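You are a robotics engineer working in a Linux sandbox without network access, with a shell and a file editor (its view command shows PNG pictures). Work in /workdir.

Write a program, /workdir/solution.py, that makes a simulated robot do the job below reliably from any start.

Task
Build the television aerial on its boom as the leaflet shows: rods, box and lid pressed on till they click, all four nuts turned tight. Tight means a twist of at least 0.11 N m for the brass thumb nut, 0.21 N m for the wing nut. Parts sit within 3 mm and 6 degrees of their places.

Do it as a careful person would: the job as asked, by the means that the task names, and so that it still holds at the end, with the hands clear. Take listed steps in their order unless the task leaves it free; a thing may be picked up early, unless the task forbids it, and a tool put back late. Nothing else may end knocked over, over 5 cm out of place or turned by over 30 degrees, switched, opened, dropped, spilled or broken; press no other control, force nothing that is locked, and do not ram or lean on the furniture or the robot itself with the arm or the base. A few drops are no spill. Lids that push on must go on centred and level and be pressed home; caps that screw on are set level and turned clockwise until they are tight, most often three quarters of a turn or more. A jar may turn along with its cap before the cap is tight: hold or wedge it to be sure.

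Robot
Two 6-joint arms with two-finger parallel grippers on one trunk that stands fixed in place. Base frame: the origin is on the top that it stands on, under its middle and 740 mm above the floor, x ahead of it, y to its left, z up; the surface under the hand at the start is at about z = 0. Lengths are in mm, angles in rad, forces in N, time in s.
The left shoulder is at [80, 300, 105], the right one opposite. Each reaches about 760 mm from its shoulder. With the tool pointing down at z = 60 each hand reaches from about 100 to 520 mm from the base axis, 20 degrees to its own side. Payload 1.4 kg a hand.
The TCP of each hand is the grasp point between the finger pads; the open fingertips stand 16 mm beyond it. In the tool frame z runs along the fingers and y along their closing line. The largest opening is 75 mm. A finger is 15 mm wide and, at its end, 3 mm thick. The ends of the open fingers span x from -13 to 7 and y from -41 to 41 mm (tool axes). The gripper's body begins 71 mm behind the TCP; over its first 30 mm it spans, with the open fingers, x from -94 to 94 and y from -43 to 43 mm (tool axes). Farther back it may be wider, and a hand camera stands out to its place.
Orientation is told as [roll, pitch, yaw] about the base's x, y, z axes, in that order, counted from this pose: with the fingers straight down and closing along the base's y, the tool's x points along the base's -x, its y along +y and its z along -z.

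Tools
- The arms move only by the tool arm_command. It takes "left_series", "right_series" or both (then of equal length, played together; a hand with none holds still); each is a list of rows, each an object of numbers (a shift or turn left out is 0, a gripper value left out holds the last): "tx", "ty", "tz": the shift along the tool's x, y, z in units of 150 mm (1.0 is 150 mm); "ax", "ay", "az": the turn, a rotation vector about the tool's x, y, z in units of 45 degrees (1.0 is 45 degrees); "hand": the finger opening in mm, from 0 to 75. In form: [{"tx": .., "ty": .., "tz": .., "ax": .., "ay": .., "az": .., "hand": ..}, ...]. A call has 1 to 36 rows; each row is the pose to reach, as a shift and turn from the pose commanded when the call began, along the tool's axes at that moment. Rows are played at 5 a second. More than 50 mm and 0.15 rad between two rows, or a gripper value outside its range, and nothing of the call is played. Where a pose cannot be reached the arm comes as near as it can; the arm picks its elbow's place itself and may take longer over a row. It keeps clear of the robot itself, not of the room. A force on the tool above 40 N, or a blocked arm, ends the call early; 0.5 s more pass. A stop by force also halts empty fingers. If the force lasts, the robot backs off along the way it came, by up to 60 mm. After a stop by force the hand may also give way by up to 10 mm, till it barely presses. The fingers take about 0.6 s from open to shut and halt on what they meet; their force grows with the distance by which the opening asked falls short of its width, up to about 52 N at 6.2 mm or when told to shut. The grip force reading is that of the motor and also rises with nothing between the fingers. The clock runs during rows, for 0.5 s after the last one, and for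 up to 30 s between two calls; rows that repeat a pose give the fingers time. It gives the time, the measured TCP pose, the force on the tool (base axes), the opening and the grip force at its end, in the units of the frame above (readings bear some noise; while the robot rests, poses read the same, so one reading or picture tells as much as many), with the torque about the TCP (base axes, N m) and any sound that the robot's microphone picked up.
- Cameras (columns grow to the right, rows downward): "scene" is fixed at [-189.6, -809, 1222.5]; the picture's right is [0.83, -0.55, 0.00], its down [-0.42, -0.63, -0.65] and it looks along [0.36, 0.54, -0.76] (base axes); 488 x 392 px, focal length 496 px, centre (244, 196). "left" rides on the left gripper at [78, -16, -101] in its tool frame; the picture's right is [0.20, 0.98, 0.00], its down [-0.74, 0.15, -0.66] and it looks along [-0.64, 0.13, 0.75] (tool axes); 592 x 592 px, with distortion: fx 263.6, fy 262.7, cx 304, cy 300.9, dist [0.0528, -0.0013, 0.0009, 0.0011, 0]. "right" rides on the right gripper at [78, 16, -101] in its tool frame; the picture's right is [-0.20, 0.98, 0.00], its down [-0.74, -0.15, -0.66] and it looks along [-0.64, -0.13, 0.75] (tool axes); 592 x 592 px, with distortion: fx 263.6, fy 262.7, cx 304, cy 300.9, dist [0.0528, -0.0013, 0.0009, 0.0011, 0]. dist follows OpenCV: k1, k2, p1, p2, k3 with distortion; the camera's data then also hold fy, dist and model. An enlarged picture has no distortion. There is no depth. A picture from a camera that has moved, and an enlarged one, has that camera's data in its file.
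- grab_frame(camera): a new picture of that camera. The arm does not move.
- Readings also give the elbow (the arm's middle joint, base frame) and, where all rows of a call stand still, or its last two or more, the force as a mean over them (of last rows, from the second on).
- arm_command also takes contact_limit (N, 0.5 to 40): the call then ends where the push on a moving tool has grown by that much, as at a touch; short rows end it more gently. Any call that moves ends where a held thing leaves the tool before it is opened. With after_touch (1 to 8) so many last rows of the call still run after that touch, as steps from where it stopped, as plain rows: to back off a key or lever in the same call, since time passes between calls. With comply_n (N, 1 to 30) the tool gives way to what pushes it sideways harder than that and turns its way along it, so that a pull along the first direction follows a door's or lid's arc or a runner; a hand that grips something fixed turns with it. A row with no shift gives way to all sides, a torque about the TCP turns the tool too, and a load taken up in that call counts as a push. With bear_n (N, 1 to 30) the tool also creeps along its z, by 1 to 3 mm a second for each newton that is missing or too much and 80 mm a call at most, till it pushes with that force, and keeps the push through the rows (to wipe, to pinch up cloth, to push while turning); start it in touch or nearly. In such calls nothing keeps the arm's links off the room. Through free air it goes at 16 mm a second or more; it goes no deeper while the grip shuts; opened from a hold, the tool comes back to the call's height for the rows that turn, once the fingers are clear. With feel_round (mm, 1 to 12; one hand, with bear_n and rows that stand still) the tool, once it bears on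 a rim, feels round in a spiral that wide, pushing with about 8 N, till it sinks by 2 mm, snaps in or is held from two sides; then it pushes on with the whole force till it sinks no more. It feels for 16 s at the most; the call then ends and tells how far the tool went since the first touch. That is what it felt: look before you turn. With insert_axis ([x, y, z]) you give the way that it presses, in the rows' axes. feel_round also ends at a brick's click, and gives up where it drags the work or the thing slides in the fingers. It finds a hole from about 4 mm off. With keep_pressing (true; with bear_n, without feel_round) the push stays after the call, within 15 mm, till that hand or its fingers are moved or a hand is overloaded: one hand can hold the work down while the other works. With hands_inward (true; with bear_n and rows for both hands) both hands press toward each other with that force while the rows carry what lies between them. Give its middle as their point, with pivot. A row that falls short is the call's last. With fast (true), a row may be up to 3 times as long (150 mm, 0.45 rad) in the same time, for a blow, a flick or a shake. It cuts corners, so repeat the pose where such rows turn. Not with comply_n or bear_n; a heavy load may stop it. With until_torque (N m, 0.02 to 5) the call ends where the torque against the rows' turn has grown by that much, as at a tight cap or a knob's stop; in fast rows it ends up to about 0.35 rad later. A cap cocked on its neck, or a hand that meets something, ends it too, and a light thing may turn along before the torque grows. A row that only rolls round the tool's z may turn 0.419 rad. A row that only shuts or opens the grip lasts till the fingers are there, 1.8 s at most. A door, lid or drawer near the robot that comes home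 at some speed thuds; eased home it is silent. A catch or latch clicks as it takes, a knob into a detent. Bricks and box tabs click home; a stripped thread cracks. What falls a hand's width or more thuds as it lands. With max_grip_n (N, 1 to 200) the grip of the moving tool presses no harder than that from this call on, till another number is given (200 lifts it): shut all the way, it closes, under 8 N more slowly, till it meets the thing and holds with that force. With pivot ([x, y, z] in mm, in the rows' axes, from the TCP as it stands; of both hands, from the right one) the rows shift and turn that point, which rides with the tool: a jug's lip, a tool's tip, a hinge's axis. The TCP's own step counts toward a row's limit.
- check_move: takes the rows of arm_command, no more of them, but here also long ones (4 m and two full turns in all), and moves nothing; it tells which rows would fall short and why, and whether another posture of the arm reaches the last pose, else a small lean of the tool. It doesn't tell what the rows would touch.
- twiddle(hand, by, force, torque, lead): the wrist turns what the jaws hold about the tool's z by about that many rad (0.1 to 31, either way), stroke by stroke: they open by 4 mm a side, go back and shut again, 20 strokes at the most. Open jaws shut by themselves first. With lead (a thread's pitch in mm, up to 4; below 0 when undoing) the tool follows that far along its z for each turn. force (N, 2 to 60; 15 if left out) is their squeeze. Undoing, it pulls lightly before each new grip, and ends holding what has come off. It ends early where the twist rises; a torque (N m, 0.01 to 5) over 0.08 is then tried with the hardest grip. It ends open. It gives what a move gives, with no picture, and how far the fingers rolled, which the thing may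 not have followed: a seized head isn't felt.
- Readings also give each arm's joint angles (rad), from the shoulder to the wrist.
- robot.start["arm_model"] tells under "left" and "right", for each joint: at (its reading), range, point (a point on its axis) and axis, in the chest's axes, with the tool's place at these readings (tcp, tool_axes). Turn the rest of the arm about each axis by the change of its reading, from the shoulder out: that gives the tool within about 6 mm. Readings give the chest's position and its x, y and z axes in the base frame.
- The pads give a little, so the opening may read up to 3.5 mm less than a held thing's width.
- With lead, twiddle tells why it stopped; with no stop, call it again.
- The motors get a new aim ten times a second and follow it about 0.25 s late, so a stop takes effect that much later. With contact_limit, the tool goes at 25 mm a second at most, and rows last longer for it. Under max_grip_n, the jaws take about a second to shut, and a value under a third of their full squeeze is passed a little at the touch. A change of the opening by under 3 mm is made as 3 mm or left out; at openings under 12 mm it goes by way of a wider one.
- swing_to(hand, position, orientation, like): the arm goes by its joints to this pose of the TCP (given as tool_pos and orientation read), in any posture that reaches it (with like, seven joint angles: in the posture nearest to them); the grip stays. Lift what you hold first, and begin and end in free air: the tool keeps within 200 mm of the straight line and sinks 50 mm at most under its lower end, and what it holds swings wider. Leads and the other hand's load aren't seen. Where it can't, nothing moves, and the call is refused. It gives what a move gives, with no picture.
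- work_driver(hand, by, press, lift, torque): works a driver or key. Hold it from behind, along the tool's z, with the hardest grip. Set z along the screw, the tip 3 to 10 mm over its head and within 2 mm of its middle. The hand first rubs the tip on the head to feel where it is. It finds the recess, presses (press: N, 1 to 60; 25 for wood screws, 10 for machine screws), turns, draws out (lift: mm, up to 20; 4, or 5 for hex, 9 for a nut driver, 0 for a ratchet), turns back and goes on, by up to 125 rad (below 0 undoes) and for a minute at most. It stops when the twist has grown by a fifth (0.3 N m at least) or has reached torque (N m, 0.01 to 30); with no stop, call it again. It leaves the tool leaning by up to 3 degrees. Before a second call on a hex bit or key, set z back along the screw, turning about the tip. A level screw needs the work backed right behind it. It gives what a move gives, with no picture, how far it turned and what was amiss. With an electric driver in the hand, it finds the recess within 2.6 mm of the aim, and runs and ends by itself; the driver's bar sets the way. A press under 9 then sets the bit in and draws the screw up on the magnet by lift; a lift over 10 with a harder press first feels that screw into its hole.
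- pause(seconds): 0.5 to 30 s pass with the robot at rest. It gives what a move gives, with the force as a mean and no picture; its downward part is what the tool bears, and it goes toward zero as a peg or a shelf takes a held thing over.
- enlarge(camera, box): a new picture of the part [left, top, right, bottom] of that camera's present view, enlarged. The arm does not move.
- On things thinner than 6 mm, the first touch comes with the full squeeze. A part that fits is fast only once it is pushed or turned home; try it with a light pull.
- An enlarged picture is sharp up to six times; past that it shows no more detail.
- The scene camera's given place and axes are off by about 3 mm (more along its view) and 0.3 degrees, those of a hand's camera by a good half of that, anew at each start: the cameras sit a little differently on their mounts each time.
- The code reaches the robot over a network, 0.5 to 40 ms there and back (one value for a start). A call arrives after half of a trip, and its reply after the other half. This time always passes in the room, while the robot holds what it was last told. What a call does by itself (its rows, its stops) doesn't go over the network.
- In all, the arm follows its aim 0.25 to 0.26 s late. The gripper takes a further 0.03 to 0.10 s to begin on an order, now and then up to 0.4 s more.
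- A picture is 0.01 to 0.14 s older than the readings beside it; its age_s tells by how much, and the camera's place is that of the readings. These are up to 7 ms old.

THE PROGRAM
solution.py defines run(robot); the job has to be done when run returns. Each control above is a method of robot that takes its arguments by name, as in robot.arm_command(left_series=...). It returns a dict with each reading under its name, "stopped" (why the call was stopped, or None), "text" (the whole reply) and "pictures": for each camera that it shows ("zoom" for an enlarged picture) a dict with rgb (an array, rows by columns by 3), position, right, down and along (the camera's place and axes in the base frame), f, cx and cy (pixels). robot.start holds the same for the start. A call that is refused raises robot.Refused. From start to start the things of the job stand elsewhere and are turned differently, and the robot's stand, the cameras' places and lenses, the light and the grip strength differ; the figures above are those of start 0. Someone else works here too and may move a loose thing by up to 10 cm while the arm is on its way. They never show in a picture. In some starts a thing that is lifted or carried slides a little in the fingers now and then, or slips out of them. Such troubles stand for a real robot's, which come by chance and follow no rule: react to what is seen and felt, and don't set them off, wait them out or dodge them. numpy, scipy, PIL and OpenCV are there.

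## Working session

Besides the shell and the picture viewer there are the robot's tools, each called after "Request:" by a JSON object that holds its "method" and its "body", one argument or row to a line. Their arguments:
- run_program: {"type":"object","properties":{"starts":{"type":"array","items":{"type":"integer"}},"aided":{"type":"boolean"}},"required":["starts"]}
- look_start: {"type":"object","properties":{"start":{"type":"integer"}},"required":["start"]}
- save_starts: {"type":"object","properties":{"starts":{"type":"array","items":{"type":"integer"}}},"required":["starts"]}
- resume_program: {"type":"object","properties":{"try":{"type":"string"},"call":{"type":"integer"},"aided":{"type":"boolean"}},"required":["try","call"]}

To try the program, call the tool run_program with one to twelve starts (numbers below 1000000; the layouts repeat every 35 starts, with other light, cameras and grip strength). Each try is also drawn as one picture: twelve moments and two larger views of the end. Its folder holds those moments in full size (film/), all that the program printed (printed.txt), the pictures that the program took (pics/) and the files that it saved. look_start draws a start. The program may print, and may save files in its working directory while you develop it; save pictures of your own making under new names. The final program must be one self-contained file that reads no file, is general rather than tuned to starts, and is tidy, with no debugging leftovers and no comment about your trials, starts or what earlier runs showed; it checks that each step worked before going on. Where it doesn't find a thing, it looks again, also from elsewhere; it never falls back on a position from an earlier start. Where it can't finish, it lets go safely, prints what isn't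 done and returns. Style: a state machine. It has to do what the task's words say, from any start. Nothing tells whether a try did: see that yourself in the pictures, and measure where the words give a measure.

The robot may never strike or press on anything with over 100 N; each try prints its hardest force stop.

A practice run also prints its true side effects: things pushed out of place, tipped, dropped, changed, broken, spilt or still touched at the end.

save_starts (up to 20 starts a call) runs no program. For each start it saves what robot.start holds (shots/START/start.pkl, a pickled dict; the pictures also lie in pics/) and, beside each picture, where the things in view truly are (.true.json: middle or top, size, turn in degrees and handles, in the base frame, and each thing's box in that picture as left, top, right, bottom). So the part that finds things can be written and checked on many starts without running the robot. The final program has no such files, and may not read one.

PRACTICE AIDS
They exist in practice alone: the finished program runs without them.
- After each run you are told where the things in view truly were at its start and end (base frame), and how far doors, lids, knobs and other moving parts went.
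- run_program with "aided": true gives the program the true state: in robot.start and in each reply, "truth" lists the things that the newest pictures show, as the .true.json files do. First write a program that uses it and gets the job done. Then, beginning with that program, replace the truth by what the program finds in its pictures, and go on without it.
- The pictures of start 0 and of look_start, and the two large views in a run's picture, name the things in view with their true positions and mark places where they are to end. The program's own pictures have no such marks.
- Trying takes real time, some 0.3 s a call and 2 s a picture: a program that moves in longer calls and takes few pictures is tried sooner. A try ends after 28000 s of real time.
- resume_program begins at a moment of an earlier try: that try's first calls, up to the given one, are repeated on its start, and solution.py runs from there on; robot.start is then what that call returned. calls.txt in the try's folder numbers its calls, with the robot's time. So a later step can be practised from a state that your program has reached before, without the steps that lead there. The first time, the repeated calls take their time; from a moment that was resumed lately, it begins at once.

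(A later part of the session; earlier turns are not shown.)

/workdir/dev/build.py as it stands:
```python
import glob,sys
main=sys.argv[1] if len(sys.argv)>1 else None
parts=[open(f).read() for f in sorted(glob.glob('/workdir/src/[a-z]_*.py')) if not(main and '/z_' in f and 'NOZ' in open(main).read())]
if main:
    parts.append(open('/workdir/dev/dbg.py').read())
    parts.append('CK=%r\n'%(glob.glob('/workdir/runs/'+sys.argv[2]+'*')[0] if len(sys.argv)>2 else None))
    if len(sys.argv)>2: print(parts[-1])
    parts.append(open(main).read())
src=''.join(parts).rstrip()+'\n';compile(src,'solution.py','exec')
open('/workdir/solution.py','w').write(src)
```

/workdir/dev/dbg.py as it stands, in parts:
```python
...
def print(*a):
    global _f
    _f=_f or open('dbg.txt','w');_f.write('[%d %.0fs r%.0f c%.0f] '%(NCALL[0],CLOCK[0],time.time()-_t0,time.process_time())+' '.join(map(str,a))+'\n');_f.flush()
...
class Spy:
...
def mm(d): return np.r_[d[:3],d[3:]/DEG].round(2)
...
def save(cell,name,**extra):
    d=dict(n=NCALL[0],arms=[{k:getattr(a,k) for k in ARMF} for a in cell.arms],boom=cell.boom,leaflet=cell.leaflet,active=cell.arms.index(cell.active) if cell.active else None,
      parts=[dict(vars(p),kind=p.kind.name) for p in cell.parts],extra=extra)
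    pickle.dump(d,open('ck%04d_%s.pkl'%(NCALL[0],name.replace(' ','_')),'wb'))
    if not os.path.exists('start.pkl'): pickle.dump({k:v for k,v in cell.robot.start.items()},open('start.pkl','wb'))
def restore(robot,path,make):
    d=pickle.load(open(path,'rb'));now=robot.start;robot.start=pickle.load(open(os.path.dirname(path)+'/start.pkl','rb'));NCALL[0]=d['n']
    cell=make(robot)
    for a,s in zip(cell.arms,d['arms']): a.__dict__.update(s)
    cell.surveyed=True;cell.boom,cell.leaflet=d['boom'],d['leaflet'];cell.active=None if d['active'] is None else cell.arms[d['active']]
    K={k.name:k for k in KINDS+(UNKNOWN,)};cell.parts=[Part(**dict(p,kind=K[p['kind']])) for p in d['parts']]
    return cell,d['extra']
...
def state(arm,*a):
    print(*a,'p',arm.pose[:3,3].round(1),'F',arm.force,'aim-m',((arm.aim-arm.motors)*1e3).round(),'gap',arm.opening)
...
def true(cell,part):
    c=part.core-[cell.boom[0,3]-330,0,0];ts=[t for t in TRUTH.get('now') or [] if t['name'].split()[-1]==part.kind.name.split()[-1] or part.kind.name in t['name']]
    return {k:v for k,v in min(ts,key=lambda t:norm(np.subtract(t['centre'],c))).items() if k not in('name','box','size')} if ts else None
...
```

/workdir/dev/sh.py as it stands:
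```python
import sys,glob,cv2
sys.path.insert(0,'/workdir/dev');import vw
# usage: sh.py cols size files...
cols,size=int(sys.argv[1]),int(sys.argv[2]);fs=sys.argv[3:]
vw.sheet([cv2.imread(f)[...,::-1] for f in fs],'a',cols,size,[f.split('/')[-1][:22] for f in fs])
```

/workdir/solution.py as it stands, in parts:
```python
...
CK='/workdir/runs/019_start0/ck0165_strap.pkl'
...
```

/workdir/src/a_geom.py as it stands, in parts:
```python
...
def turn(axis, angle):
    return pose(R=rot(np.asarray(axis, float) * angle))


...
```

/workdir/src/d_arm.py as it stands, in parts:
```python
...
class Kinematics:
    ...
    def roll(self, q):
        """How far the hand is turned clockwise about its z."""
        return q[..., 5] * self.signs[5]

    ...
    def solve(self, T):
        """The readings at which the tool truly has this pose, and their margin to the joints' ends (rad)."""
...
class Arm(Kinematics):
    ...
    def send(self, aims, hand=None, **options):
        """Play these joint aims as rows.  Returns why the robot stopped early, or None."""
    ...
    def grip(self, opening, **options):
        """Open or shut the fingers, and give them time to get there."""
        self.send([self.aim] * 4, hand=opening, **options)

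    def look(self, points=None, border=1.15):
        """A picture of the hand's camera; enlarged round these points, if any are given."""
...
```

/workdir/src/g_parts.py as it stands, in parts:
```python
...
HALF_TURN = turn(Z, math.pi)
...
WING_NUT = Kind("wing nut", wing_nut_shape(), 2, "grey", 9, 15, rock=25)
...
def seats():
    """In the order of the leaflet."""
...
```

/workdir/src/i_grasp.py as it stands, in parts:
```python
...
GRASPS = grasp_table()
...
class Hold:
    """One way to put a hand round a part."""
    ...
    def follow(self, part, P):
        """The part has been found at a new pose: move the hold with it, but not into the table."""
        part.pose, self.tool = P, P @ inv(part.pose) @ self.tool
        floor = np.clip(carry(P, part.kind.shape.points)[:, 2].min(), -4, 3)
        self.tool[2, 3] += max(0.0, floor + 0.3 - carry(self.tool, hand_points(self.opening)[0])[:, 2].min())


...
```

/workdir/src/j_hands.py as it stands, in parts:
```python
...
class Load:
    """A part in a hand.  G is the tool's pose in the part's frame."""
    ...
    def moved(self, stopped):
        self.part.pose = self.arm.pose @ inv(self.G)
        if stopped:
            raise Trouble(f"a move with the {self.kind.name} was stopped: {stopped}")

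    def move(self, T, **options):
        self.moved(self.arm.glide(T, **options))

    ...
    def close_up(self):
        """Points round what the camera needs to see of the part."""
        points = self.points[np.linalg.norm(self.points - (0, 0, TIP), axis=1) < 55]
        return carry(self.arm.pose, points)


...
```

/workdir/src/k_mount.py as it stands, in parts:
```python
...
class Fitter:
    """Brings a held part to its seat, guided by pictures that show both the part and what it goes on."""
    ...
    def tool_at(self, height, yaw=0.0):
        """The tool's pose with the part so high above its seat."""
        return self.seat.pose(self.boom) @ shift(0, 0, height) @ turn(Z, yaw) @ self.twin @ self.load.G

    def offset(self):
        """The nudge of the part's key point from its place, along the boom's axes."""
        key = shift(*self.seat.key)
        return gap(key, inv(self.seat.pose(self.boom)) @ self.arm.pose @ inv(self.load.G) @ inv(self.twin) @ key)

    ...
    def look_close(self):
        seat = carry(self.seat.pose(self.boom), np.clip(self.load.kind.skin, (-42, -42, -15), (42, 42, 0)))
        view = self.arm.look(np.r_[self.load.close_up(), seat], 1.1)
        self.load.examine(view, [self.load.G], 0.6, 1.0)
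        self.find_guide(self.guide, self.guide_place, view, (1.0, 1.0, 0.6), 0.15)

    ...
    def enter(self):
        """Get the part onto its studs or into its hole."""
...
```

```bash
cd /workdir && cut -c1-250 runs/023_start0/dbg.txt | head -90; ls runs/023_start0
```

```text
[165 0s r1 c1] PLAN wing nut [418. 166.   6.] left w 30 cost 0.00 tool z [ 0.2   0.19 -0.96] mounts False
[167 334s r5 c2]   refind wing nut 0.87 moved [ 2.69  1.07  0.08 -0.37 -0.04 -0.03] vs rest [ 0.13  0.27 -0.3 ]
[167 334s r5 c2]   hold.follow [ 2.69  1.07  0.08 -0.37 -0.04 -0.03] floor 0.2 score 
[169 337s r7 c2]   hold.follow [-0.35 -3.07 -0.21  0.11  0.27 -0.26] floor -0.0 score 0.82
[178 344s r12 c2]   settled [-1.39  0.57  0.09  0.15  0.28 -0.02] F [ 2.5 -2.2  0.3]
[181 348s r16 c3]   held wing nut True [0.91, 0.89] G-nominal [ 0.53  0.75 -0.53  2.7  -1.54  2.31] change [ 1.31  0.75 -0.49  2.7  -1.39  2.3 ] gap 29.3
[181 348s r16 c3]   dest [250. 399.   8.] tilt 106
[186 363s r28 c3]   set down p [246.8 396.8  68. ] F [ 0.2  0.1 -1. ] aim-m [-3. -6. -1.  2. -0. -3.] gap 44.3
[186 363s r28 c3] PLAN wing nut [250. 390.   6.] left w 30 cost 0.02 tool z [ 0.    0.69 -0.72] mounts False
[188 367s r33 c5]   refind wing nut 0.72 moved [ 0.33  1.24  2.04 -0.2   0.54 -1.06] vs rest [ 2.04 -0.2   0.54]
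[188 367s r33 c5]   hold.follow [ 0.33  1.24  2.04 -0.2   0.54 -1.06] floor 2.0 score 0.89
[190 370s r35 c5]   hold.follow [ 2.31 -3.84  0.47 -0.45  0.14 -0.32] floor 2.6 score 0.92
[197 376s r39 c5]   settled [ 0.2  -0.66  0.29 -0.41 -0.1  -0.09] F [-0.1  0.4  1.8]
[200 379s r42 c5]   held wing nut True [0.94, 0.94] G-nominal [ 0.72  0.16 -1.72  0.5   0.41  0.31] change [ 0.64  0.16 -1.03  0.5   0.05  0.31] gap 28.9
[200 379s r42 c5]   dest [250. 390.   2.] tilt 24
[205 395s r56 c5]   set down p [250.  349.5  68.4] F [-0.5  1.5  0.7] aim-m [ 2. -0. -0. -3. -0. -1.] gap 43.9
[205 395s r56 c5] PLAN wing nut [250. 394.   9.] left w 30 cost 0.00 tool z [ 0.  0. -1.] mounts True
[207 402s r63 c7]   refind wing nut 0.69 moved [ 0.56 -3.72 -0.13  0.63  0.22 -2.81] vs rest [-0.13  0.63  0.2 ]
[207 402s r63 c7]   hold.follow [ 0.56 -3.72 -0.13  0.63  0.22 -2.81] floor -0.2 score 0.94
[209 406s r65 c7]   hold.follow [ 0.18 -0.35  2.49  0.04  0.52  0.36] floor 2.3 score 0.81
[213 410s r67 c7]   settled [-0.34 -0.48 -0.69 -0.    0.2  -0.06] F [-0.1  0.4  0.5]
[216 413s r71 c7]   held wing nut True [0.88, 0.89] G-nominal [-0.74  0.1   0.64 -0.08 -0.15  0.  ] change [-1.24  0.1  -0.04 -0.08 -0.15  0.  ] gap 28.9
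[218 416s r74 c8]   held wing nut True [0.79] G-nominal [-0.03 -0.11 -0.37 -0.06 -0.55 -0.37] change [ 0.71 -0.21 -1.02  0.01 -0.41 -0.37] gap 28.9
[218 416s r74 c8]   guide True 0.68 seat vs map [ 0.46  2.66  0.31 -0.14 -0.25  0.18] offset [-2.21 -4.   30.95 -0.48  0.5  -0.5 ]
[220 417s r76 c8]   held wing nut True [0.86] G-nominal [-0.44  0.03  0.12 -0.04 -0.17 -0.1 ] change [-0.41  0.14  0.49  0.02  0.38  0.26] gap 28.9
[220 417s r76 c8]   guide True 0.57 seat vs map [ 0.11 -0.74 -0.37 -0.28 -0.2   0.17] offset [ 1.56  3.82 22.91  0.46 -0.16  0.36]
[223 420s r78 c8]   steer True [0. 0.] -> [ 0.11  0.53 20.8  -0.64  0.75  0.46]
[224 420s r78 c8]   held wing nut True [0.88] G-nominal [-0.64  0.07  0.42 -0.05 -0.09 -0.01] change [-0.19  0.03  0.3  -0.01  0.08  0.1 ] gap 28.9
[224 420s r78 c8]   guide True 0.58 seat vs map [ 0.04  0.03 -0.21 -0.31 -0.17  0.11] offset [ 0.27 -0.37 20.93 -0.53  0.75  0.61]
[224 420s r78 c8]   steer False [0. 0.] -> [ 0.27 -0.37 20.93 -0.53  0.75  0.61]
[225 421s r80 c8]   dip 13 -> [-0.4  -0.4  13.93 -0.66  2.29  0.59] p [339.1 282.9  99.3] F [-0.1 -0.2 -0.2] aim-m [ 2.  6.  2. -0.  1.  1.] gap 28.9
[226 421s r81 c8]   held wing nut True [0.87] G-nominal [-0.77  0.09  0.63 -0.04 -0.11 -0.04] change [-0.13  0.02  0.21  0.01 -0.02 -0.03] gap 28.9
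[226 421s r81 c8]   guide True 0.69 seat vs map [-0.84  0.15 -0.02 -0.3  -0.14  0.06] offset [ 0.55 -0.64 13.95 -0.7   2.25  0.61]
[226 421s r81 c8] {'centre': [329.0, 284.0, 82.0], 'yaw': -154.0, 'tilt': 2, 'foot_top_z': [70.0, 93.0]} roll -1.8957
[228 424s r86 c8]   held wing nut True [0.83] G-nominal [-1.03  0.13  0.76  0.08  0.7   0.17] change [-0.26  0.04  0.13  0.12  0.8   0.21] gap 28.9
[228 424s r86 c8]   guide True 0.7 seat vs map [ 0.    1.1   0.18 -0.18  0.02  0.02] offset [-0.28 -0.48  6.92  0.88  0.13  0.33]
[228 424s r86 c8] turned [-0.28 -0.48  6.92  0.88  0.13  0.33] [-0.05, -0.02, 0.02] {'centre': [329.0, 283.0, 74.0], 'yaw': 171.0, 'tilt': 1, 'foot_top_z': [63.0, 85.0]} p [338.6 283.5  92.4] F [-1.  -0.3 -2.1] aim-m [-0. -0. -7. 12. 10. -3.] gap 28.
[230 426s r90 c8]   held wing nut True [0.82] G-nominal [-1.25  0.11  0.71  0.06  1.94  0.29] change [-0.22 -0.02 -0.05 -0.01  1.25  0.12] gap 28.9
[230 426s r90 c8]   guide True 0.71 seat vs map [ 1.18  2.14  0.06  0.09 -0.08 -0.07] offset [-0.57 -0.53  6.73  0.6  -0.76  0.52]
[230 426s r90 c8] turned [-0.57 -0.53  6.73  0.6  -0.76  0.52] [0.04, 0.0, 0.01] {'centre': [328.0, 284.0, 74.0], 'yaw': 137.0, 'tilt': 1, 'foot_top_z': [63.0, 85.0]} p [339.7 284.4  92.1] F [ 0.5 -0.9  3.5] aim-m [  1.  10.   8. -14.  14.  -4.] gap 
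[232 428s r95 c8]   held wing nut True [0.83] G-nominal [-1.35  0.14  0.62  0.32  3.    0.48] change [-0.09  0.03 -0.1   0.26  1.05  0.19] gap 28.9
[232 428s r95 c8]   guide True 0.69 seat vs map [ 1.43  1.05 -0.33  0.13 -0.23 -0.07] offset [-1.26 -0.27  7.41  0.21 -0.74  0.53]
[232 428s r95 c8] turned [-1.26 -0.27  7.41  0.21 -0.74  0.53] [0.13, 0.01, 0.04] {'centre': [328.0, 284.0, 74.0], 'yaw': 103.0, 'tilt': 2, 'foot_top_z': [63.0, 85.0]} p [339.7 283.2  92.5] F [-1.7 -1.   3.1] aim-m [ -2.  15.   3. -21.   9.  -8.] gap
[234 431s r100 c8]   held wing nut True [0.87] G-nominal [-1.29  0.14  0.71  0.26  2.37  0.22] change [ 0.06 -0.    0.09 -0.06 -0.63 -0.25] gap 28.9
[234 431s r100 c9]   guide True 0.81 seat vs map [ 0.59  0.26  0.92  0.14 -0.03  0.08] offset [ 0.42  0.33  5.37  0.13  0.66 -0.15]
[234 431s r100 c9] turned [ 0.42  0.33  5.37  0.13  0.66 -0.15] [0.01, 0.03, 0.07] {'centre': [330.0, 283.0, 74.0], 'yaw': 69.0, 'tilt': 0, 'foot_top_z': [63.0, 85.0]} p [341.3 282.3  91.6] F [-0.2 -0.4  1.5] aim-m [ -1.   5.   9. -24.  -2.  -6.] gap
[236 433s r104 c9]   held wing nut True [0.82] G-nominal [-1.35  0.11  0.86  0.03  2.47  0.18] change [-0.07 -0.03  0.15 -0.24  0.11 -0.05] gap 28.9
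[236 433s r104 c9]   guide True 0.67 seat vs map [-0.41  0.4   0.95  0.04  0.    0.15] offset [ 0.29  0.31  5.23 -0.01  0.24  0.28]
[236 433s r104 c9] turned [ 0.29  0.31  5.23 -0.01  0.24  0.28] [0.02, -0.01, -0.07] {'centre': [330.0, 283.0, 74.0], 'yaw': 35.0, 'tilt': 1, 'foot_top_z': [62.0, 85.0]} p [339.6 281.8  91.3] F [-1.5  0.5  3.5] aim-m [  0.   9.   8. -18. -11.  -7.] g
[238 435s r109 c9]   held wing nut True [0.8] G-nominal [-1.34  0.07  0.9   0.01  2.46  0.63] change [ 0.01 -0.03  0.04 -0.03 -0.02  0.45] gap 28.9
[238 435s r109 c9]   guide True 0.76 seat vs map [-0.29  0.05  1.06 -0.06  0.15  0.1 ] offset [-0.06  0.37  5.51  0.08 -0.35  0.8 ]
[238 435s r109 c9] turned [-0.06  0.37  5.51  0.08 -0.35  0.8 ] [0.07, 0.01, 0.0] {'centre': [329.0, 283.0, 74.0], 'yaw': 1.0, 'tilt': 1, 'foot_top_z': [62.0, 85.0]} p [338.4 281.2  91.7] F [-0.2 -0.1  3.4] aim-m [ -1.  13.   8.  -7. -16.  -6.] gap 2
[239 436s r111 c9]   dip 10.50939506115305 -> [ 0.12  0.32  6.82 -0.02 -0.74  0.83] p [338.4 281.2  93. ] F [ 2.3 -0.4 -1.6] aim-m [ -2. -12.  -2.   2.  -2.  -1.] gap 28.9
[240 436s r112 c9]   held wing nut True [0.8] G-nominal [-1.29  0.07  0.87 -0.03  2.17  0.51] change [ 0.06 -0.01 -0.02 -0.04 -0.29 -0.13] gap 28.9
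[240 436s r112 c9]   guide True 0.72 seat vs map [0.18 0.17 1.2  0.08 0.27 0.04] offset [-0.37  0.29  6.66  0.13 -0.8   0.77]
[240 436s r112 c9] pulled [-0.37  0.29  6.66  0.13 -0.8   0.77] {'centre': [329.0, 283.0, 75.0], 'yaw': 1.0, 'tilt': 2, 'foot_top_z': [64.0, 86.0]} p [338.4 281.2  93. ] F [ 2.3 -0.4 -1.6] aim-m [ -2. -12.  -2.   2.  -2.  -1.] gap 28.9
calls.txt
ck0216_held.pkl
d0167_001_hover_wing_nut.jpg
d0181_002_held_wing_nut.jpg
d0188_003_hover_wing_nut.jpg
d0200_004_held_wing_nut.jpg
d0207_005_hover_wing_nut.jpg
d0216_006_held_wing_nut.jpg
d0218_007_guide_wing_nut.jpg
d0220_008_guide_wing_nut.jpg
d0224_009_guide_wing_nut.jpg
d0226_010_guide_wing_nut.jpg
d0228_011_guide_wing_nut.jpg
d0230_012_guide_wing_nut.jpg
d0232_013_guide_wing_nut.jpg
d0234_014_guide_wing_nut.jpg
d0236_015_guide_wing_nut.jpg
d0238_016_guide_wing_nut.jpg
d0240_017_guide_wing_nut.jpg
dbg.txt
film
film.png
pics
printed.txt
solution.py
start.pkl
```

```bash
cd /workdir && cat >> src/k_mount.py <<'E'

    def wind(self, angle, step=0.14, **options):
        """Turn the nut clockwise, bearing on it lightly.  Returns why the robot stopped early, or None."""
        off, arm = self.offset(), self.arm
        self.twin = turn(Z, off[5]) @ self.twin
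        turns = np.linspace(0, angle, 1 + math.ceil(angle / step))[1:]
        path = arm.solve(np.array([self.tool_at(off[2] - PITCH * a / (2 * math.pi), -a) for a in turns]))[0]
        stopped = arm.follow(path, push=-2.5 * Z, **options)
        self.load.moved(None)
        return stopped

    def regrip(self):
        """Let go of the nut, turn the hand back by half a turn, and take hold again."""
        off, arm = self.offset(), self.arm
        self.twin = turn(Z, off[5]) @ self.twin
        arm.grip(self.load.opening)
        turns = np.linspace(0, math.pi, 24)[1:]
        rises = 4 * np.minimum(1, 3 * np.sin(turns))
        stopped = arm.follow(arm.solve(np.array([self.tool_at(off[2] + rise, a) for a, rise in zip(turns, rises)]))[0])
        self.twin = HALF_TURN @ self.twin
        arm.grip(0)
        self.load.moved(stopped)
E
sed -i 's/^STROKE = 1.85 .*/&\nPITCH = 1.0                                  # mm/' src/k_mount.py
cat >> dev/dbg.py <<'E'
def save_ft(ft,name):
    l=ft.load;save(ft.cell,name,part=ft.cell.parts.index(l.part),G=l.G,grasp=GRASPS[l.kind].index(l.grasp),opening=l.opening,boom=ft.boom,twin=ft.twin)
def restore_ft(cell,e,seat):
    part=cell.parts[e['part']];l=Load(cell,part,Hold(cell.active,GRASPS[part.kind][e['grasp']],None,e['opening'],0));l.G=e['G'];ft=Fitter(cell,l,seat);ft.boom,ft.twin=e['boom'],e['twin'];return ft
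def quiet():
    global snap
    snap=lambda *a,**k:0
E
cat > dev/m7.py <<'E'
# NOZ
def run(robot):
    robot=Spy(robot);cell,_=restore(robot,CK,Hands);S=seats();seat=S[2];arm=cell.active
    part=[p for p in cell.parts if p.held][0];load=Load(cell,part,Hold(arm,GRASPS[WING_NUT][0],None,44,0));ft=Fitter(cell,load,seat)
    ft.enter();load.move(ft.tool_at(4),step_mm=3);state(arm,'down',mm(ft.offset()))
    def log(tag): print(tag,'h %.1f'%ft.height,'roll %.2f'%arm.roll(arm.q),'lag',round(1e3*arm.roll(arm.aim-arm.motors)),'F',arm.force,'M',arm.reply['left_torque'],'gap',arm.opening)
    for k in range(20):
        a0=arm.roll(arm.q);save_ft(ft,'stroke%d'%k)
        for j in range(2 if k<8 else 8):
            ft.wind(math.pi/(2 if k<8 else 8));log('  wind')
            if arm.roll(arm.aim-arm.motors)>.03: break
        else:
            ft.regrip();ft.look_close();print('STROKE',k,true(cell,part));continue
        break
    for j in range(25):
        arm.send([arm.aim+np.eye(6)[5]*arm.signs[5]*.03]*2);ft.load.moved(None);log('  more');v=arm.look(load.close_up(),1.3);print('      ',true(cell,part))
    snap('end',v,[])
E
python dev/build.py dev/m7.py 023_start0/ck0216
```

```text
CK='/workdir/runs/023_start0/ck0216_held.pkl'
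```

Request:
{"method": "resume_program", "body": {
  "try": "023_start0",
  "call": 216,
  "aided": true
}}

```text
start 0: the program ran to its end; ended at 1046 s after 288 calls; force stops 0; side effects: none; picture: runs/024_start0/film.png
truly, at the start (base frame, mm): folded dipole middle [476.0, 504.0, 11.0], turned -149.0 degrees; matching board middle [478.0, 52.0, 7.0], turned -87.0 degrees; mast clamp block middle [227.0, 440.0, 11.0], turned 176.0 degrees; mast clamp strap middle [687.0, 407.0, 8.0], turned 54.0 degrees; short aerial rod middle [195.0, -409.0, 8.0], turned 138.0 degrees; short aerial rod middle [196.0, -222.0, 8.0], turned -12.0 degrees; short aerial rod middle [444.0, -271.0, 8.0], turned 22.0 degrees; short aerial rod middle [582.0, -336.0, 8.0], turned 149.0 degrees; short aerial rod middle [331.0, -394.0, 8.0], turned 36.0 degrees; short aerial rod middle [587.0, -437.0, 8.0], turned -104.0 degrees; short aerial rod middle [184.0, 0.0, 8.0], turned -176.0 degrees; short aerial rod middle [416.0, -127.0, 8.0], turned -11.0 degrees; long reflector rod middle [160.0, 204.0, 8.0], turned -6.0 degrees; junction box base middle [457.0, 291.0, 19.0], turned -83.0 degrees; brass thumb nut middle [484.0, -77.0, 9.0], turned 167.0 degrees; junction box lid middle [494.0, 162.0, 18.0], turned 69.0 degrees
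truly, at the end (base frame, mm): folded dipole middle [476.0, 504.0, 11.0], turned -149.0 degrees; matching board middle [478.0, 52.0, 7.0], turned -87.0 degrees; mast clamp block middle [330.0, 257.0, 42.0], turned 90.0 degrees; mast clamp strap middle [330.0, 257.0, 61.0], turned -90.0 degrees; short aerial rod middle [444.0, -271.0, 8.0], turned 22.0 degrees; short aerial rod middle [582.0, -336.0, 8.0], turned 149.0 degrees; short aerial rod middle [331.0, -394.0, 8.0], turned 36.0 degrees; short aerial rod middle [587.0, -437.0, 8.0], turned -104.0 degrees; short aerial rod middle [184.0, 0.0, 8.0], turned -176.0 degrees; short aerial rod middle [416.0, -127.0, 8.0], turned -11.0 degrees; long reflector rod middle [160.0, 204.0, 8.0], turned -6.0 degrees; junction box base middle [457.0, 291.0, 19.0], turned -83.0 degrees; brass thumb nut middle [258.0, -124.0, 9.0], turned -39.0 degrees; junction box lid middle [494.0, 162.0, 18.0], turned 69.0 degrees; wing nut middle [330.0, 283.0, 68.0], turned -166.0 degrees; wing nut middle [487.0, -127.0, 5.0], turned -158.0 degrees
```

```bash
cd /workdir && grep -v "held\|guide" runs/024_start0/dbg.txt | cut -c1-170 | sed 's/^\[\([0-9]*\) [^]]*\]/\1/' | head -150; cat runs/024_start0/printed.txt | tail -5 | cut -c1-300
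```

```text
223   steer True [0. 0.] -> [ 0.33  0.27 20.65 -0.62  0.77  0.38]
228   steer True [0. 0.] -> [ 0.35 -0.75 20.75 -0.9   0.88  0.6 ]
232   steer True [0. 0.] -> [ 0.59  0.77 20.78 -0.4   0.82  0.87]
236   steer True [0. 0.] -> [-0.68  0.03 20.89 -0.61  1.09  0.92]
239   steer True [0. 0.] -> [-0.21 -0.28 20.99 -0.58  0.77  0.89]
240   dip 13 -> [-0.78 -1.04 13.23 -0.97  2.49  0.92] p [339.2 283.4  98.9] F [0.4 0.  0.8] aim-m [ 1.  3.  2. -0.  5.  1.] gap 28.9
242 down [ 0.72  0.03  5.96 -0.01 -0.26  0.05] p [338.3 283.7  91.7] F [-1.8 -0.5  0.1] aim-m [-1.  5.  5. -4.  0. -1.] gap 28.9
243   wind h 6.0 roll -0.40 lag 0 F [-0.4 -0.5  4.1] M [0.21, -0.01, -0.01] gap 28.9
244   wind h 6.0 roll 0.97 lag 5 F [ 1.9 -1.2  5.1] M [-0.06, 0.01, 0.02] gap 28.9
249 STROKE 0 {'centre': [328.0, 283.0, 74.0], 'yaw': 25.0, 'tilt': 2, 'foot_top_z': [62.0, 85.0]}
250   wind h 6.2 roll -0.42 lag 9 F [-0.9 -0.5  2.6] M [0.05, -0.01, -0.01] gap 28.9
251   wind h 6.0 roll 0.95 lag 4 F [ 2.7 -1.2  4.9] M [-0.02, 0.07, 0.02] gap 28.9
256 STROKE 1 {'centre': [330.0, 283.0, 73.0], 'yaw': -154.0, 'tilt': 0, 'foot_top_z': [62.0, 84.0]}
257   wind h 5.5 roll -0.41 lag 5 F [-2.   0.   2.5] M [0.04, 0.02, 0.04] gap 28.9
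258   wind h 4.9 roll 0.93 lag 6 F [ 0.6 -0.3  2.5] M [0.01, 0.02, -0.03] gap 28.9
263 STROKE 2 {'centre': [330.0, 283.0, 72.0], 'yaw': 26.0, 'tilt': 0, 'foot_top_z': [61.0, 83.0]}
264   wind h 3.8 roll -0.41 lag 5 F [ 1.1 -1.6  4.1] M [0.12, -0.01, 0.01] gap 28.9
265   wind h 3.7 roll 0.91 lag 5 F [1.4 1.1 4. ] M [0.02, 0.01, 0.06] gap 28.9
270 STROKE 3 {'centre': [330.0, 283.0, 72.0], 'yaw': -153.0, 'tilt': 0, 'foot_top_z': [61.0, 83.0]}
271   wind h 3.8 roll -0.40 lag 6 F [-1.6 -0.2  2.1] M [0.05, -0.02, -0.02] gap 29.1
272   wind h 3.2 roll 0.91 lag 2 F [ 0.6 -1.1  2.2] M [-0.02, -0.01, 0.06] gap 29.1
277 STROKE 4 {'centre': [330.0, 283.0, 71.0], 'yaw': 28.0, 'tilt': 0, 'foot_top_z': [60.0, 83.0]}
278   wind h 4.0 roll -0.39 lag 5 F [0.7 0.4 3.2] M [0.1, 0.02, 0.02] gap 29.1
279   wind h 3.9 roll 0.89 lag 4 F [ 2.5 -0.3  4. ] M [-0.02, 0.02, 0.02] gap 29.1
284 STROKE 5 {'centre': [330.0, 283.0, 71.0], 'yaw': -152.0, 'tilt': 0, 'foot_top_z': [60.0, 82.0]}
285   wind h 3.2 roll -0.39 lag 7 F [-0.7 -0.2  3.1] M [0.15, 0.02, -0.05] gap 29.1
286   wind h 2.6 roll 0.88 lag 5 F [ 0.6 -1.3  4.1] M [0.05, -0.01, 0.04] gap 29.1
291 STROKE 6 {'centre': [330.0, 283.0, 70.0], 'yaw': 28.0, 'tilt': 1, 'foot_top_z': [59.0, 82.0]}
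292   wind h 3.2 roll -0.39 lag 7 F [-2.3 -0.6  1.6] M [0.09, -0.02, 0.03] gap 29.1
293   wind h 2.5 roll 0.87 lag 1 F [ 0.1 -0.6  2.1] M [0.01, -0.02, 0.02] gap 29.1
298 STROKE 7 {'centre': [330.0, 283.0, 70.0], 'yaw': -152.0, 'tilt': 1, 'foot_top_z': [59.0, 81.0]}
299   wind h 2.1 roll -1.44 lag 3 F [-0.5  0.3  3.6] M [-0.01, 0.05, 0.05] gap 29.1
300   wind h 2.4 roll -1.07 lag 4 F [ 0.9 -0.2  4. ] M [-0.01, 0.04, 0.04] gap 29.1
301   wind h 2.8 roll -0.72 lag 7 F [1.3 0.  4.1] M [0.0, -0.02, 0.02] gap 29.1
302   wind h 2.9 roll -0.40 lag 8 F [-1.1 -0.2  3.1] M [0.08, -0.01, 0.01] gap 29.1
303   wind h 2.9 roll -0.10 lag 14 F [-0.2 -1.1  3.5] M [0.25, 0.02, 0.04] gap 29.1
304   wind h 2.5 roll 0.20 lag 11 F [-1.  -1.2  2. ] M [0.24, 0.0, 0.0] gap 29.1
305   wind h 2.5 roll 0.50 lag 11 F [ 1.8 -0.4  3.6] M [0.03, -0.02, 0.0] gap 29.1
306   wind h 2.3 roll 0.81 lag 6 F [-0.8  0.6  2.9] M [0.09, -0.11, -0.02] gap 29.1
311 STROKE 8 {'centre': [330.0, 283.0, 69.0], 'yaw': 32.0, 'tilt': 0, 'foot_top_z': [58.0, 81.0]}
312   wind h 1.4 roll -1.48 lag 1 F [2.  0.6 3.6] M [-0.05, 0.05, 0.01] gap 29.1
313   wind h 2.3 roll -1.10 lag 4 F [-0.9  0.5  3. ] M [0.0, 0.0, 0.01] gap 29.1
314   wind h 2.2 roll -0.76 lag 5 F [-0.8 -0.9  3.2] M [0.05, 0.02, 0.06] gap 29.1
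315   wind h 2.8 roll -0.43 lag 5 F [-0.7 -1.   3.5] M [0.17, -0.01, 0.01] gap 29.1
316   wind h 2.6 roll -0.13 lag 11 F [-2.6 -0.4  2.2] M [0.18, 0.02, 0.03] gap 29.1
317   wind h 2.5 roll 0.16 lag 15 F [ 4.4 -1.   5.4] M [0.14, 0.06, 0.04] gap 29.1
318   wind h 2.6 roll 0.46 lag 7 F [-0.1  0.5  3.3] M [0.08, -0.03, 0.07] gap 29.1
319   wind h 2.1 roll 0.77 lag 11 F [ 1.5 -0.5  3.9] M [0.04, 0.06, 0.0] gap 29.1
324 STROKE 9 {'centre': [330.0, 283.0, 69.0], 'yaw': -145.0, 'tilt': 0, 'foot_top_z': [58.0, 80.0]}
325   wind h 1.0 roll -1.52 lag 1 F [1.1 1.2 4.1] M [-0.07, 0.0, -0.03] gap 29.1
326   wind h 1.3 roll -1.13 lag 3 F [-1.7  0.2  2.9] M [0.0, 0.03, 0.01] gap 29.1
327   wind h 2.2 roll -0.79 lag 9 F [-1.9 -0.9  3.5] M [0.03, 0.0, -0.01] gap 29.1
328   wind h 2.4 roll -0.46 lag 5 F [-1.4 -0.4  2.9] M [0.09, 0.03, 0.02] gap 29.1
329   wind h 2.3 roll -0.16 lag 8 F [-2.8 -0.8  2.1] M [0.17, -0.01, -0.02] gap 29.1
330   wind h 2.1 roll 0.13 lag 16 F [-1.8 -1.4  1.1] M [0.27, 0.05, 0.01] gap 29.1
331   wind h 2.3 roll 0.42 lag 10 F [2.  0.2 3.4] M [0.06, 0.01, -0.04] gap 29.1
332   wind h 1.9 roll 0.72 lag 6 F [ 0.6 -1.   3.7] M [0.01, -0.01, -0.01] gap 29.1
337 STROKE 10 {'centre': [330.0, 283.0, 68.0], 'yaw': 38.0, 'tilt': 0, 'foot_top_z': [57.0, 79.0]}
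338   wind h 0.5 roll -1.56 lag -1 F [ 0.1 -1.1  2.9] M [-0.04, -0.02, 0.01] gap 29.1
339   wind h 1.0 roll -1.17 lag 7 F [-1.7 -0.1  3.7] M [0.0, 0.08, 0.04] gap 29.1
340   wind h 1.3 roll -0.82 lag 6 F [-0.2 -0.4  3.2] M [0.01, 0.02, 0.0] gap 29.1
341   wind h 1.6 roll -0.49 lag 4 F [ 1.9 -0.4  3.3] M [0.02, 0.04, 0.0] gap 29.1
342   wind h 2.4 roll -0.19 lag 13 F [-0.1 -0.4  4.2] M [0.12, 0.01, 0.01] gap 29.1
343   wind h 2.4 roll 0.09 lag 20 F [-0.4 -0.7  2.4] M [0.22, 0.08, 0.05] gap 29.1
344   wind h 2.0 roll 0.38 lag 12 F [-0.6 -0.3  2.9] M [0.02, 0.03, 0.02] gap 29.1
345   wind h 1.9 roll 0.67 lag 10 F [-0.7 -0.4  2.8] M [-0.01, 0.01, -0.01] gap 29.1
350 STROKE 11 {'centre': [329.0, 283.0, 68.0], 'yaw': -138.0, 'tilt': 1, 'foot_top_z': [57.0, 80.0]}
351   wind h -4.2 roll -1.83 lag 0 F [0.9 1.1 0.4] M [0.01, 0.02, 0.04] gap 0.0
352   wind h -10.1 roll -1.41 lag -3 F [-0.4  0.8  0.7] M [0.03, 0.02, -0.01] gap 0.0
353   wind h -9.8 roll -1.02 lag -5 F [-0.1  1.8  4.2] M [-0.02, -0.01, -0.06] gap 0.0
354   wind h -9.5 roll -0.68 lag -6 F [2.4 2.  5.2] M [-0.01, 0.07, -0.05] gap 0.0
355   wind h -13.2 roll -0.35 lag -5 F [-3.6  0.8 -0.3] M [0.08, 0.07, 0.06] gap 0.0
356   wind h -14.7 roll -0.04 lag -16 F [0.  1.8 2.3] M [0.03, 0.03, -0.04] gap 0.0
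357   wind h -13.8 roll 0.27 lag -18 F [-0.5  2.8  1.8] M [0.07, -0.01, 0.03] gap 0.0
358   wind h -13.2 roll 0.58 lag -24 F [-1.3  5.6  1. ] M [0.09, -0.01, -0.03] gap 0.0
363 STROKE 12 {'centre': [331.0, 283.0, 68.0], 'yaw': -148.0, 'tilt': 1, 'foot_top_z': [57.0, 79.0]}
364   wind h -17.8 roll -1.57 lag -6 F [-3.2  0.2  1.7] M [0.0, -0.05, 0.02] gap 0.0
365   wind h -17.7 roll -1.16 lag -11 F [-2.5  1.8  4.7] M [0.05, -0.05, 0.0] gap 0.0
366   wind h -21.1 roll -0.79 lag -11 F [-0.6  0.8  2.1] M [0.04, 0.03, 0.04] gap 0.0
367   wind h -23.3 roll -0.45 lag -12 F [-5.6 -0.4  1.1] M [0.03, -0.01, -0.01] gap 0.0
368   wind h -23.3 roll -0.13 lag -13 F [-6.   1.2  0. ] M [-0.06, -0.02, 0.02] gap 0.0
369   wind h -22.8 roll 0.18 lag -21 F [-0.1  5.   2. ] M [-0.06, -0.01, 0.07] gap 0.0
370   wind h -21.1 roll 0.49 lag -26 F [0.4 6.8 2.4] M [-0.13, -0.01, 0.05] gap 0.0
371   wind h -25.2 roll 0.79 lag -7 F [1.  0.7 0.6] M [0.1, -0.04, 0.03] gap 0.0
376 STROKE 13 {'centre': [326.0, 283.0, 68.0], 'yaw': -150.0, 'tilt': 5, 'foot_top_z': [56.0, 81.0]}
377   wind h -28.3 roll -1.45 lag 0 F [0.2 0.3 1.1] M [-0.17, 0.24, 0.02] gap 22.4
378   wind h -30.9 roll -1.07 lag 6 F [-1.9  0.7  2.1] M [0.01, 0.03, 0.13] gap 15.4
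379   wind h -39.9 roll -0.88 lag 0 F [0.2 0.8 0.3] M [-0.01, 0.01, 0.02] gap 0.0
380   wind h -43.0 roll -0.54 lag -5 F [-0.5  1.4  2.2] M [0.06, -0.03, 0.02] gap 0.0
381   wind h -43.1 roll -0.22 lag -11 F [-1.6  3.   2.6] M [-0.09, 0.05, 0.02] gap 0.0
382   wind h -42.8 roll 0.08 lag -9 F [4.1 1.7 4.2] M [0.13, 0.08, -0.03] gap 0.0
383   wind h -43.7 roll 0.38 lag -7 F [2.8 1.4 3.2] M [0.09, 0.09, -0.01] gap 0.0
384   wind h -48.9 roll 0.69 lag -12 F [ 0.4  1.8 -0.1] M [0.02, 0.01, -0.02] gap 0.0
389 STROKE 14 {'centre': [330.0, 282.0, 68.0], 'yaw': -162.0, 'tilt': 0, 'foot_top_z': [57.0, 79.0]}
390   wind h -46.9 roll -1.64 lag 8 F [-1.4  3.8  2.8] M [0.04, 0.01, -0.01] gap 0.0
391   wind h -47.0 roll -1.26 lag 8 F [1.5 2.9 4.4] M [0.07, 0.06, 0.04] gap 0.0
392   wind h -46.7 roll -0.90 lag 1 F [1.8 2.4 3.7] M [0.12, 0.01, -0.02] gap 0.0
393   wind h -52.8 roll -0.58 lag 5 F [ 0.9 -0.1  0.3] M [0.03, 0.06, 0.02] gap 0.0
394   wind h -59.7 roll -0.26 lag 0 F [-2.1 -0.2 -1.2] M [0.02, -0.01, 0.04] gap 0.0
395   wind h -63.7 roll 0.04 lag -1 F [-2.6  0.1  0.2] M [0.02, -0.06, -0.06] gap 0.0
396   wind h -63.5 roll 0.33 lag -2 F [1.4 1.9 4.1] M [-0.03, -0.06, 0.0] gap 0.0
397   wind h -63.4 roll 0.63 lag -1 F [1.1 0.3 3.4] M [0.03, -0.04, 0.0] gap 0.0
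402 STROKE 15 {'centre': [330.0, 283.0, 68.0], 'yaw': -161.0, 'tilt': 0, 'foot_top_z': [57.0, 79.0]}
403   wind h -63.0 roll -1.66 lag 8 F [-2.3  4.8  4.4] M [0.11, -0.04, 0.05] gap 0.0
404   wind h -66.7 roll -1.29 lag 0 F [-0.6  7.4  4.1] M [0.04, 0.0, -0.01] gap 0.0
405   wind h -66.7 roll -0.94 lag -8 F [-0.7  6.2  6.1] M [0.14, -0.01, 0.02] gap 0.0
406   wind h -66.6 roll -0.60 lag -14 F [0.8 6.  7.9] M [0.14, 0.02, -0.01] gap 0.0
407   wind h -66.5 roll -0.27 lag -28 F [1.2 7.7 6.2] M [-0.03, -0.09, -0.09] gap 0.0
408   wind h -66.3 roll 0.05 lag -36 F [4.4 5.9 4.3] M [0.0, 0.06, 0.0] gap 0.0
409   wind h -65.3 roll 0.36 lag -27 F [0.6 7.2 1.4] M [0.11, -0.07, -0.02] gap 0.0
410   wind h -64.7 roll 0.68 lag -34 F [ 1.9  9.7 -0.9] M [0.14, 0.12, 0.06] gap 0.0
415 STROKE 16 {'centre': [330.0, 283.0, 68.0], 'yaw': -166.0, 'tilt': 0, 'foot_top_z': [57.0, 79.0]}
416   wind h -62.2 roll -1.67 lag 9 F [-1.3  5.4  2.5] M [0.04, -0.03, 0.05] gap 0.0
417   wind h -64.6 roll -1.30 lag 4 F [2.2 7.1 5.5] M [0.07, 0.04, -0.01] gap 0.0
418   wind h -66.8 roll -0.95 lag -8 F [1.7 6.9 5.1] M [0.08, 0.05, 0.0] gap 0.0
419   wind h -66.8 roll -0.61 lag -21 F [1.5 6.  7.5] M [0.07, 0.01, -0.05] gap 0.0
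420   wind h -66.5 roll -0.28 lag -26 F [3.5 7.3 7.3] M [0.05, 0.03, -0.05] gap 0.0
421   wind h -65.8 roll 0.04 lag -38 F [1.1 6.6 4. ] M [0.07, 0.03, -0.07] gap 0.0
422   wind h -66.4 roll 0.36 lag -35 F [3.7 6.8 2.6] M [0.14, 0.02, -0.02] gap 0.0
423   wind h -65.6 roll 0.68 lag -33 F [ 2.8  9.1 -0.5] M [0.21, 0.01, 0.02] gap 0.0
428 STROKE 17 {'centre': [330.0, 283.0, 68.0], 'yaw': -166.0, 'tilt': 0, 'foot_top_z': [57.0, 79.0]}
429   wind h -62.3 roll -1.67 lag 11 F [-1.7  7.4  3.7] M [0.01, -0.12, -0.01] gap 0.0
430   wind h -64.2 roll -1.29 lag -1 F [-1.8  7.   2.1] M [0.07, -0.07, -0.01] gap 0.0
431   wind h -66.6 roll -0.94 lag -8 F [0.5 6.8 6. ] M [0.04, -0.03, 0.0] gap 0.0
432   wind h -66.4 roll -0.60 lag -19 F [1.4 7.4 5.5] M [0.14, -0.02, -0.06] gap 0.0
433   wind h -66.2 roll -0.27 lag -28 F [2.7 4.8 6.2] M [0.14, 0.06, 0.04] gap 0.0
434   wind h -66.0 roll 0.04 lag -30 F [0.7 4.4 4.5] M [0.16, -0.03, -0.04] gap 0.0
435   wind h -65.3 roll 0.36 lag -31 F [0.1 7.7 2.2] M [0.08, -0.01, -0.05] gap 0.0
436   wind h -65.3 roll 0.68 lag -37 F [3.7 8.  0.3] M [0.12, -0.01, 0.0] gap 0.0
441 STROKE 18 {'centre': [330.0, 283.0, 68.0], 'yaw': -166.0, 'tilt': 0, 'foot_top_z': [57.0, 79.0]}
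442   wind h -62.6 roll -1.67 lag 8 F [-0.1  7.2  3.5] M [0.05, 0.0, 0.0] gap 0.0
443   wind h -65.2 roll -1.29 lag 1 F [1.3 7.1 4.1] M [0.09, 0.04, -0.01] gap 0.0
444   wind h -66.8 roll -0.94 lag -6 F [1.7 7.2 6.6] M [0.17, 0.01, 0.01] gap 0.0
445   wind h -66.5 roll -0.61 lag -16 F [2.2 6.8 7.5] M [0.11, 0.01, 0.0] gap 0.0
446   wind h -66.1 roll -0.28 lag -25 F [2.6 5.8 6.2] M [0.08, 0.06, -0.04] gap 0.0
447   wind h -65.9 roll 0.03 lag -30 F [3.1 5.4 4.8] M [0.11, 0.02, 0.01] gap 0.0
448   wind h -65.5 roll 0.35 lag -33 F [1.4 6.3 2.6] M [0.22, 0.0, -0.02] gap 0.0
449   wind h -65.8 roll 0.68 lag -38 F [ 2.3  9.4 -0.3] M [0.17, -0.05, -0.09] gap 0.0
454 STROKE 19 {'centre': [330.0, 283.0, 68.0], 'yaw': -166.0, 'tilt': 0, 'foot_top_z': [57.0, 79.0]}
455   more h -60.9 roll -2.06 lag 32 F [-0.4  6.5  3.1] M [-0.04, 0.02, 0.04] gap 0.0
456        {'centre': [330.0, 283.0, 68.0], 'yaw': -166.0, 'tilt': 0, 'foot_top_z': [57.0, 79.0]}
457   more h -60.7 roll -2.03 lag 34 F [-0.1  7.4  5.8] M [-0.01, 0.03, 0.09] gap 0.0
458        {'centre': [330.0, 283.0, 68.0], 'yaw': -166.0, 'tilt': 0, 'foot_top_z': [57.0, 79.0]}
459   more h -60.7 roll -2.01 lag 39 F [-1.4 10.3  4.2] M [-0.13, -0.04, 0.05] gap 0.0
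460        {'centre': [330.0, 283.0, 68.0], 'yaw': -166.0, 'tilt': 0, 'foot_top_z': [57.0, 79.0]}
461   more h -60.7 roll -1.98 lag 41 F [-0.3  8.6  4.4] M [-0.06, 0.0, 0.07] gap 0.0
462        {'centre': [330.0, 283.0, 68.0], 'yaw': -166.0, 'tilt': 0, 'foot_top_z': [57.0, 79.0]}
463   more h -60.6 roll -1.95 lag 44 F [-1.   8.4  3.9] M [-0.05, 0.03, 0.09] gap 0.0
464        {'centre': [330.0, 283.0, 68.0], 'yaw': -166.0, 'tilt': 0, 'foot_top_z': [57.0, 79.0]}
465   more h -59.9 roll -1.91 lag 32 F [1.3 7.5 3.1] M [-0.01, 0.07, 0.09] gap 0.0
```

```bash
cd /workdir && grep "held\|guide" runs/024_start0/dbg.txt | cut -c1-170 | sed 's/^\[\([0-9]*\) [^]]*\]/\1/' | awk '$1>245 && $1<360' | cut -c1-130; cd runs/024_start0; python ../../dev/sh.py 3 450 d0241* d0249* d0298* d0324* d0337* d0350*
```

```text
249   held wing nut True [0.84] G-nominal [ 0.45  0.05  0.84 -0.93  1.49 -0.25] change [ 1.35 -0.07 -0.02 -0.89  1.63 -0.18] gap 2
249   guide True 0.67 seat vs map [ 0.06  1.65  0.65 -0.19 -0.13  0.06] offset [ 0.08 -0.55  6.23  1.06 -0.37 -0.17]
256   held wing nut True [0.84] G-nominal [-0.76  0.04 -0.05 -0.44  2.88  0.01] change [-1.19 -0.   -0.92  0.48  1.39  0.28] gap 2
256   guide True 0.61 seat vs map [ 0.1   0.11  0.47 -0.27 -0.18  0.07] offset [ 1.08 -0.08  4.65  0.96  1.    0.12]
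263   held wing nut True [0.84] G-nominal [-1.14  0.09 -0.06  0.19  4.12  0.3 ] change [-0.37  0.05 -0.02  0.62  1.24  0.31] gap 2
263   guide True 0.64 seat vs map [-0.31  1.08  0.67 -0.17 -0.19  0.12] offset [0.95 0.09 3.29 0.72 1.14 0.28]
270   held wing nut True [0.82] G-nominal [-1.97  0.28 -0.12  1.24  5.19  0.25] change [-0.82  0.19 -0.12  1.06  1.07 -0.01] gap 2
270   guide True 0.67 seat vs map [ 0.42  0.7   0.45 -0.17 -0.19  0.18] offset [ 0.99 -0.03  3.71  0.57  1.05 -0.28]
277   held wing nut True [0.82] G-nominal [-2.7   0.41 -0.17  1.89  6.26  0.67] change [-0.73  0.14 -0.12  0.64  1.07  0.43] gap 2
277   guide True 0.68 seat vs map [ 0.51  0.95 -0.21 -0.09  0.04  0.24] offset [0.46 0.02 3.86 0.53 0.5  0.44]
284   held wing nut True [0.77] G-nominal [-4.22  0.57 -0.45  2.76  7.34  0.43] change [-1.48  0.16 -0.44  0.88  1.07 -0.2 ] gap 2
284   guide True 0.7 seat vs map [ 1.08  0.23 -0.26 -0.14  0.05  0.21] offset [ 0.76  0.05  2.89  0.73  1.07 -0.25]
291   held wing nut True [0.81] G-nominal [-4.79  0.66 -0.43  2.9   8.15  0.04] change [-0.56  0.09 -0.06  0.17  0.8  -0.41] gap 2
291   guide True 0.64 seat vs map [ 0.17  0.32  0.01 -0.11  0.05  0.12] offset [ 0.88 -0.18  2.75  0.73  0.38 -0.35]
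298   held wing nut True [0.79] G-nominal [-5.19  0.74 -0.32  3.11  8.95  0.06] change [-0.41  0.09  0.05  0.21  0.79  0.02] gap 2
298   guide True 0.68 seat vs map [-0.13  1.03  0.02  0.01  0.1   0.09] offset [ 1.05 -0.31  2.23  0.73  0.29  0.05]
311   held wing nut True [0.8] G-nominal [-6.66  0.85 -0.79  3.71  9.82  0.55] change [-1.38  0.08 -0.7   0.56  0.89  0.51] gap 29
311   guide True 0.61 seat vs map [ 0.57  1.38 -0.08  0.1   0.18  0.09] offset [ 1.09 -0.2   2.24  0.46  0.54  0.53]
324   held wing nut True [0.75] G-nominal [-8.22  0.99 -1.61  4.34 11.    0.25] change [-1.4   0.09 -1.08  0.67  1.16 -0.28] gap 2
324   guide True 0.57 seat vs map [ 0.19  0.67 -0.63 -0.11  0.36  0.11] offset [ 1.06  0.06  1.31  0.87  0.91 -0.19]
337   held wing nut True [0.77] G-nominal [-8.28  1.18 -2.33  5.03 12.57  0.4 ] change [ 0.09  0.14 -0.73  0.68  1.57  0.16] gap 2
337   guide True 0.66 seat vs map [ 0.69  1.04 -0.41 -0.01  0.36  0.13] offset [0.81 0.03 1.29 0.96 1.09 0.22]
350   held wing nut True [0.72] G-nominal [-8.78  0.83 -3.33  4.66 13.12  3.34] change [-0.28 -0.44 -1.05 -0.69  0.68  2.84] gap 2
350   guide True 0.71 seat vs map [0.43 0.08 0.22 0.12 0.1  0.03] offset [-0.11 -0.45  0.87  0.81 -0.17  0.28]
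351    ! arm_command stopped in row 3 (left hand): the held thing left the tool; the commanded pose is now the measured one {'stop
```

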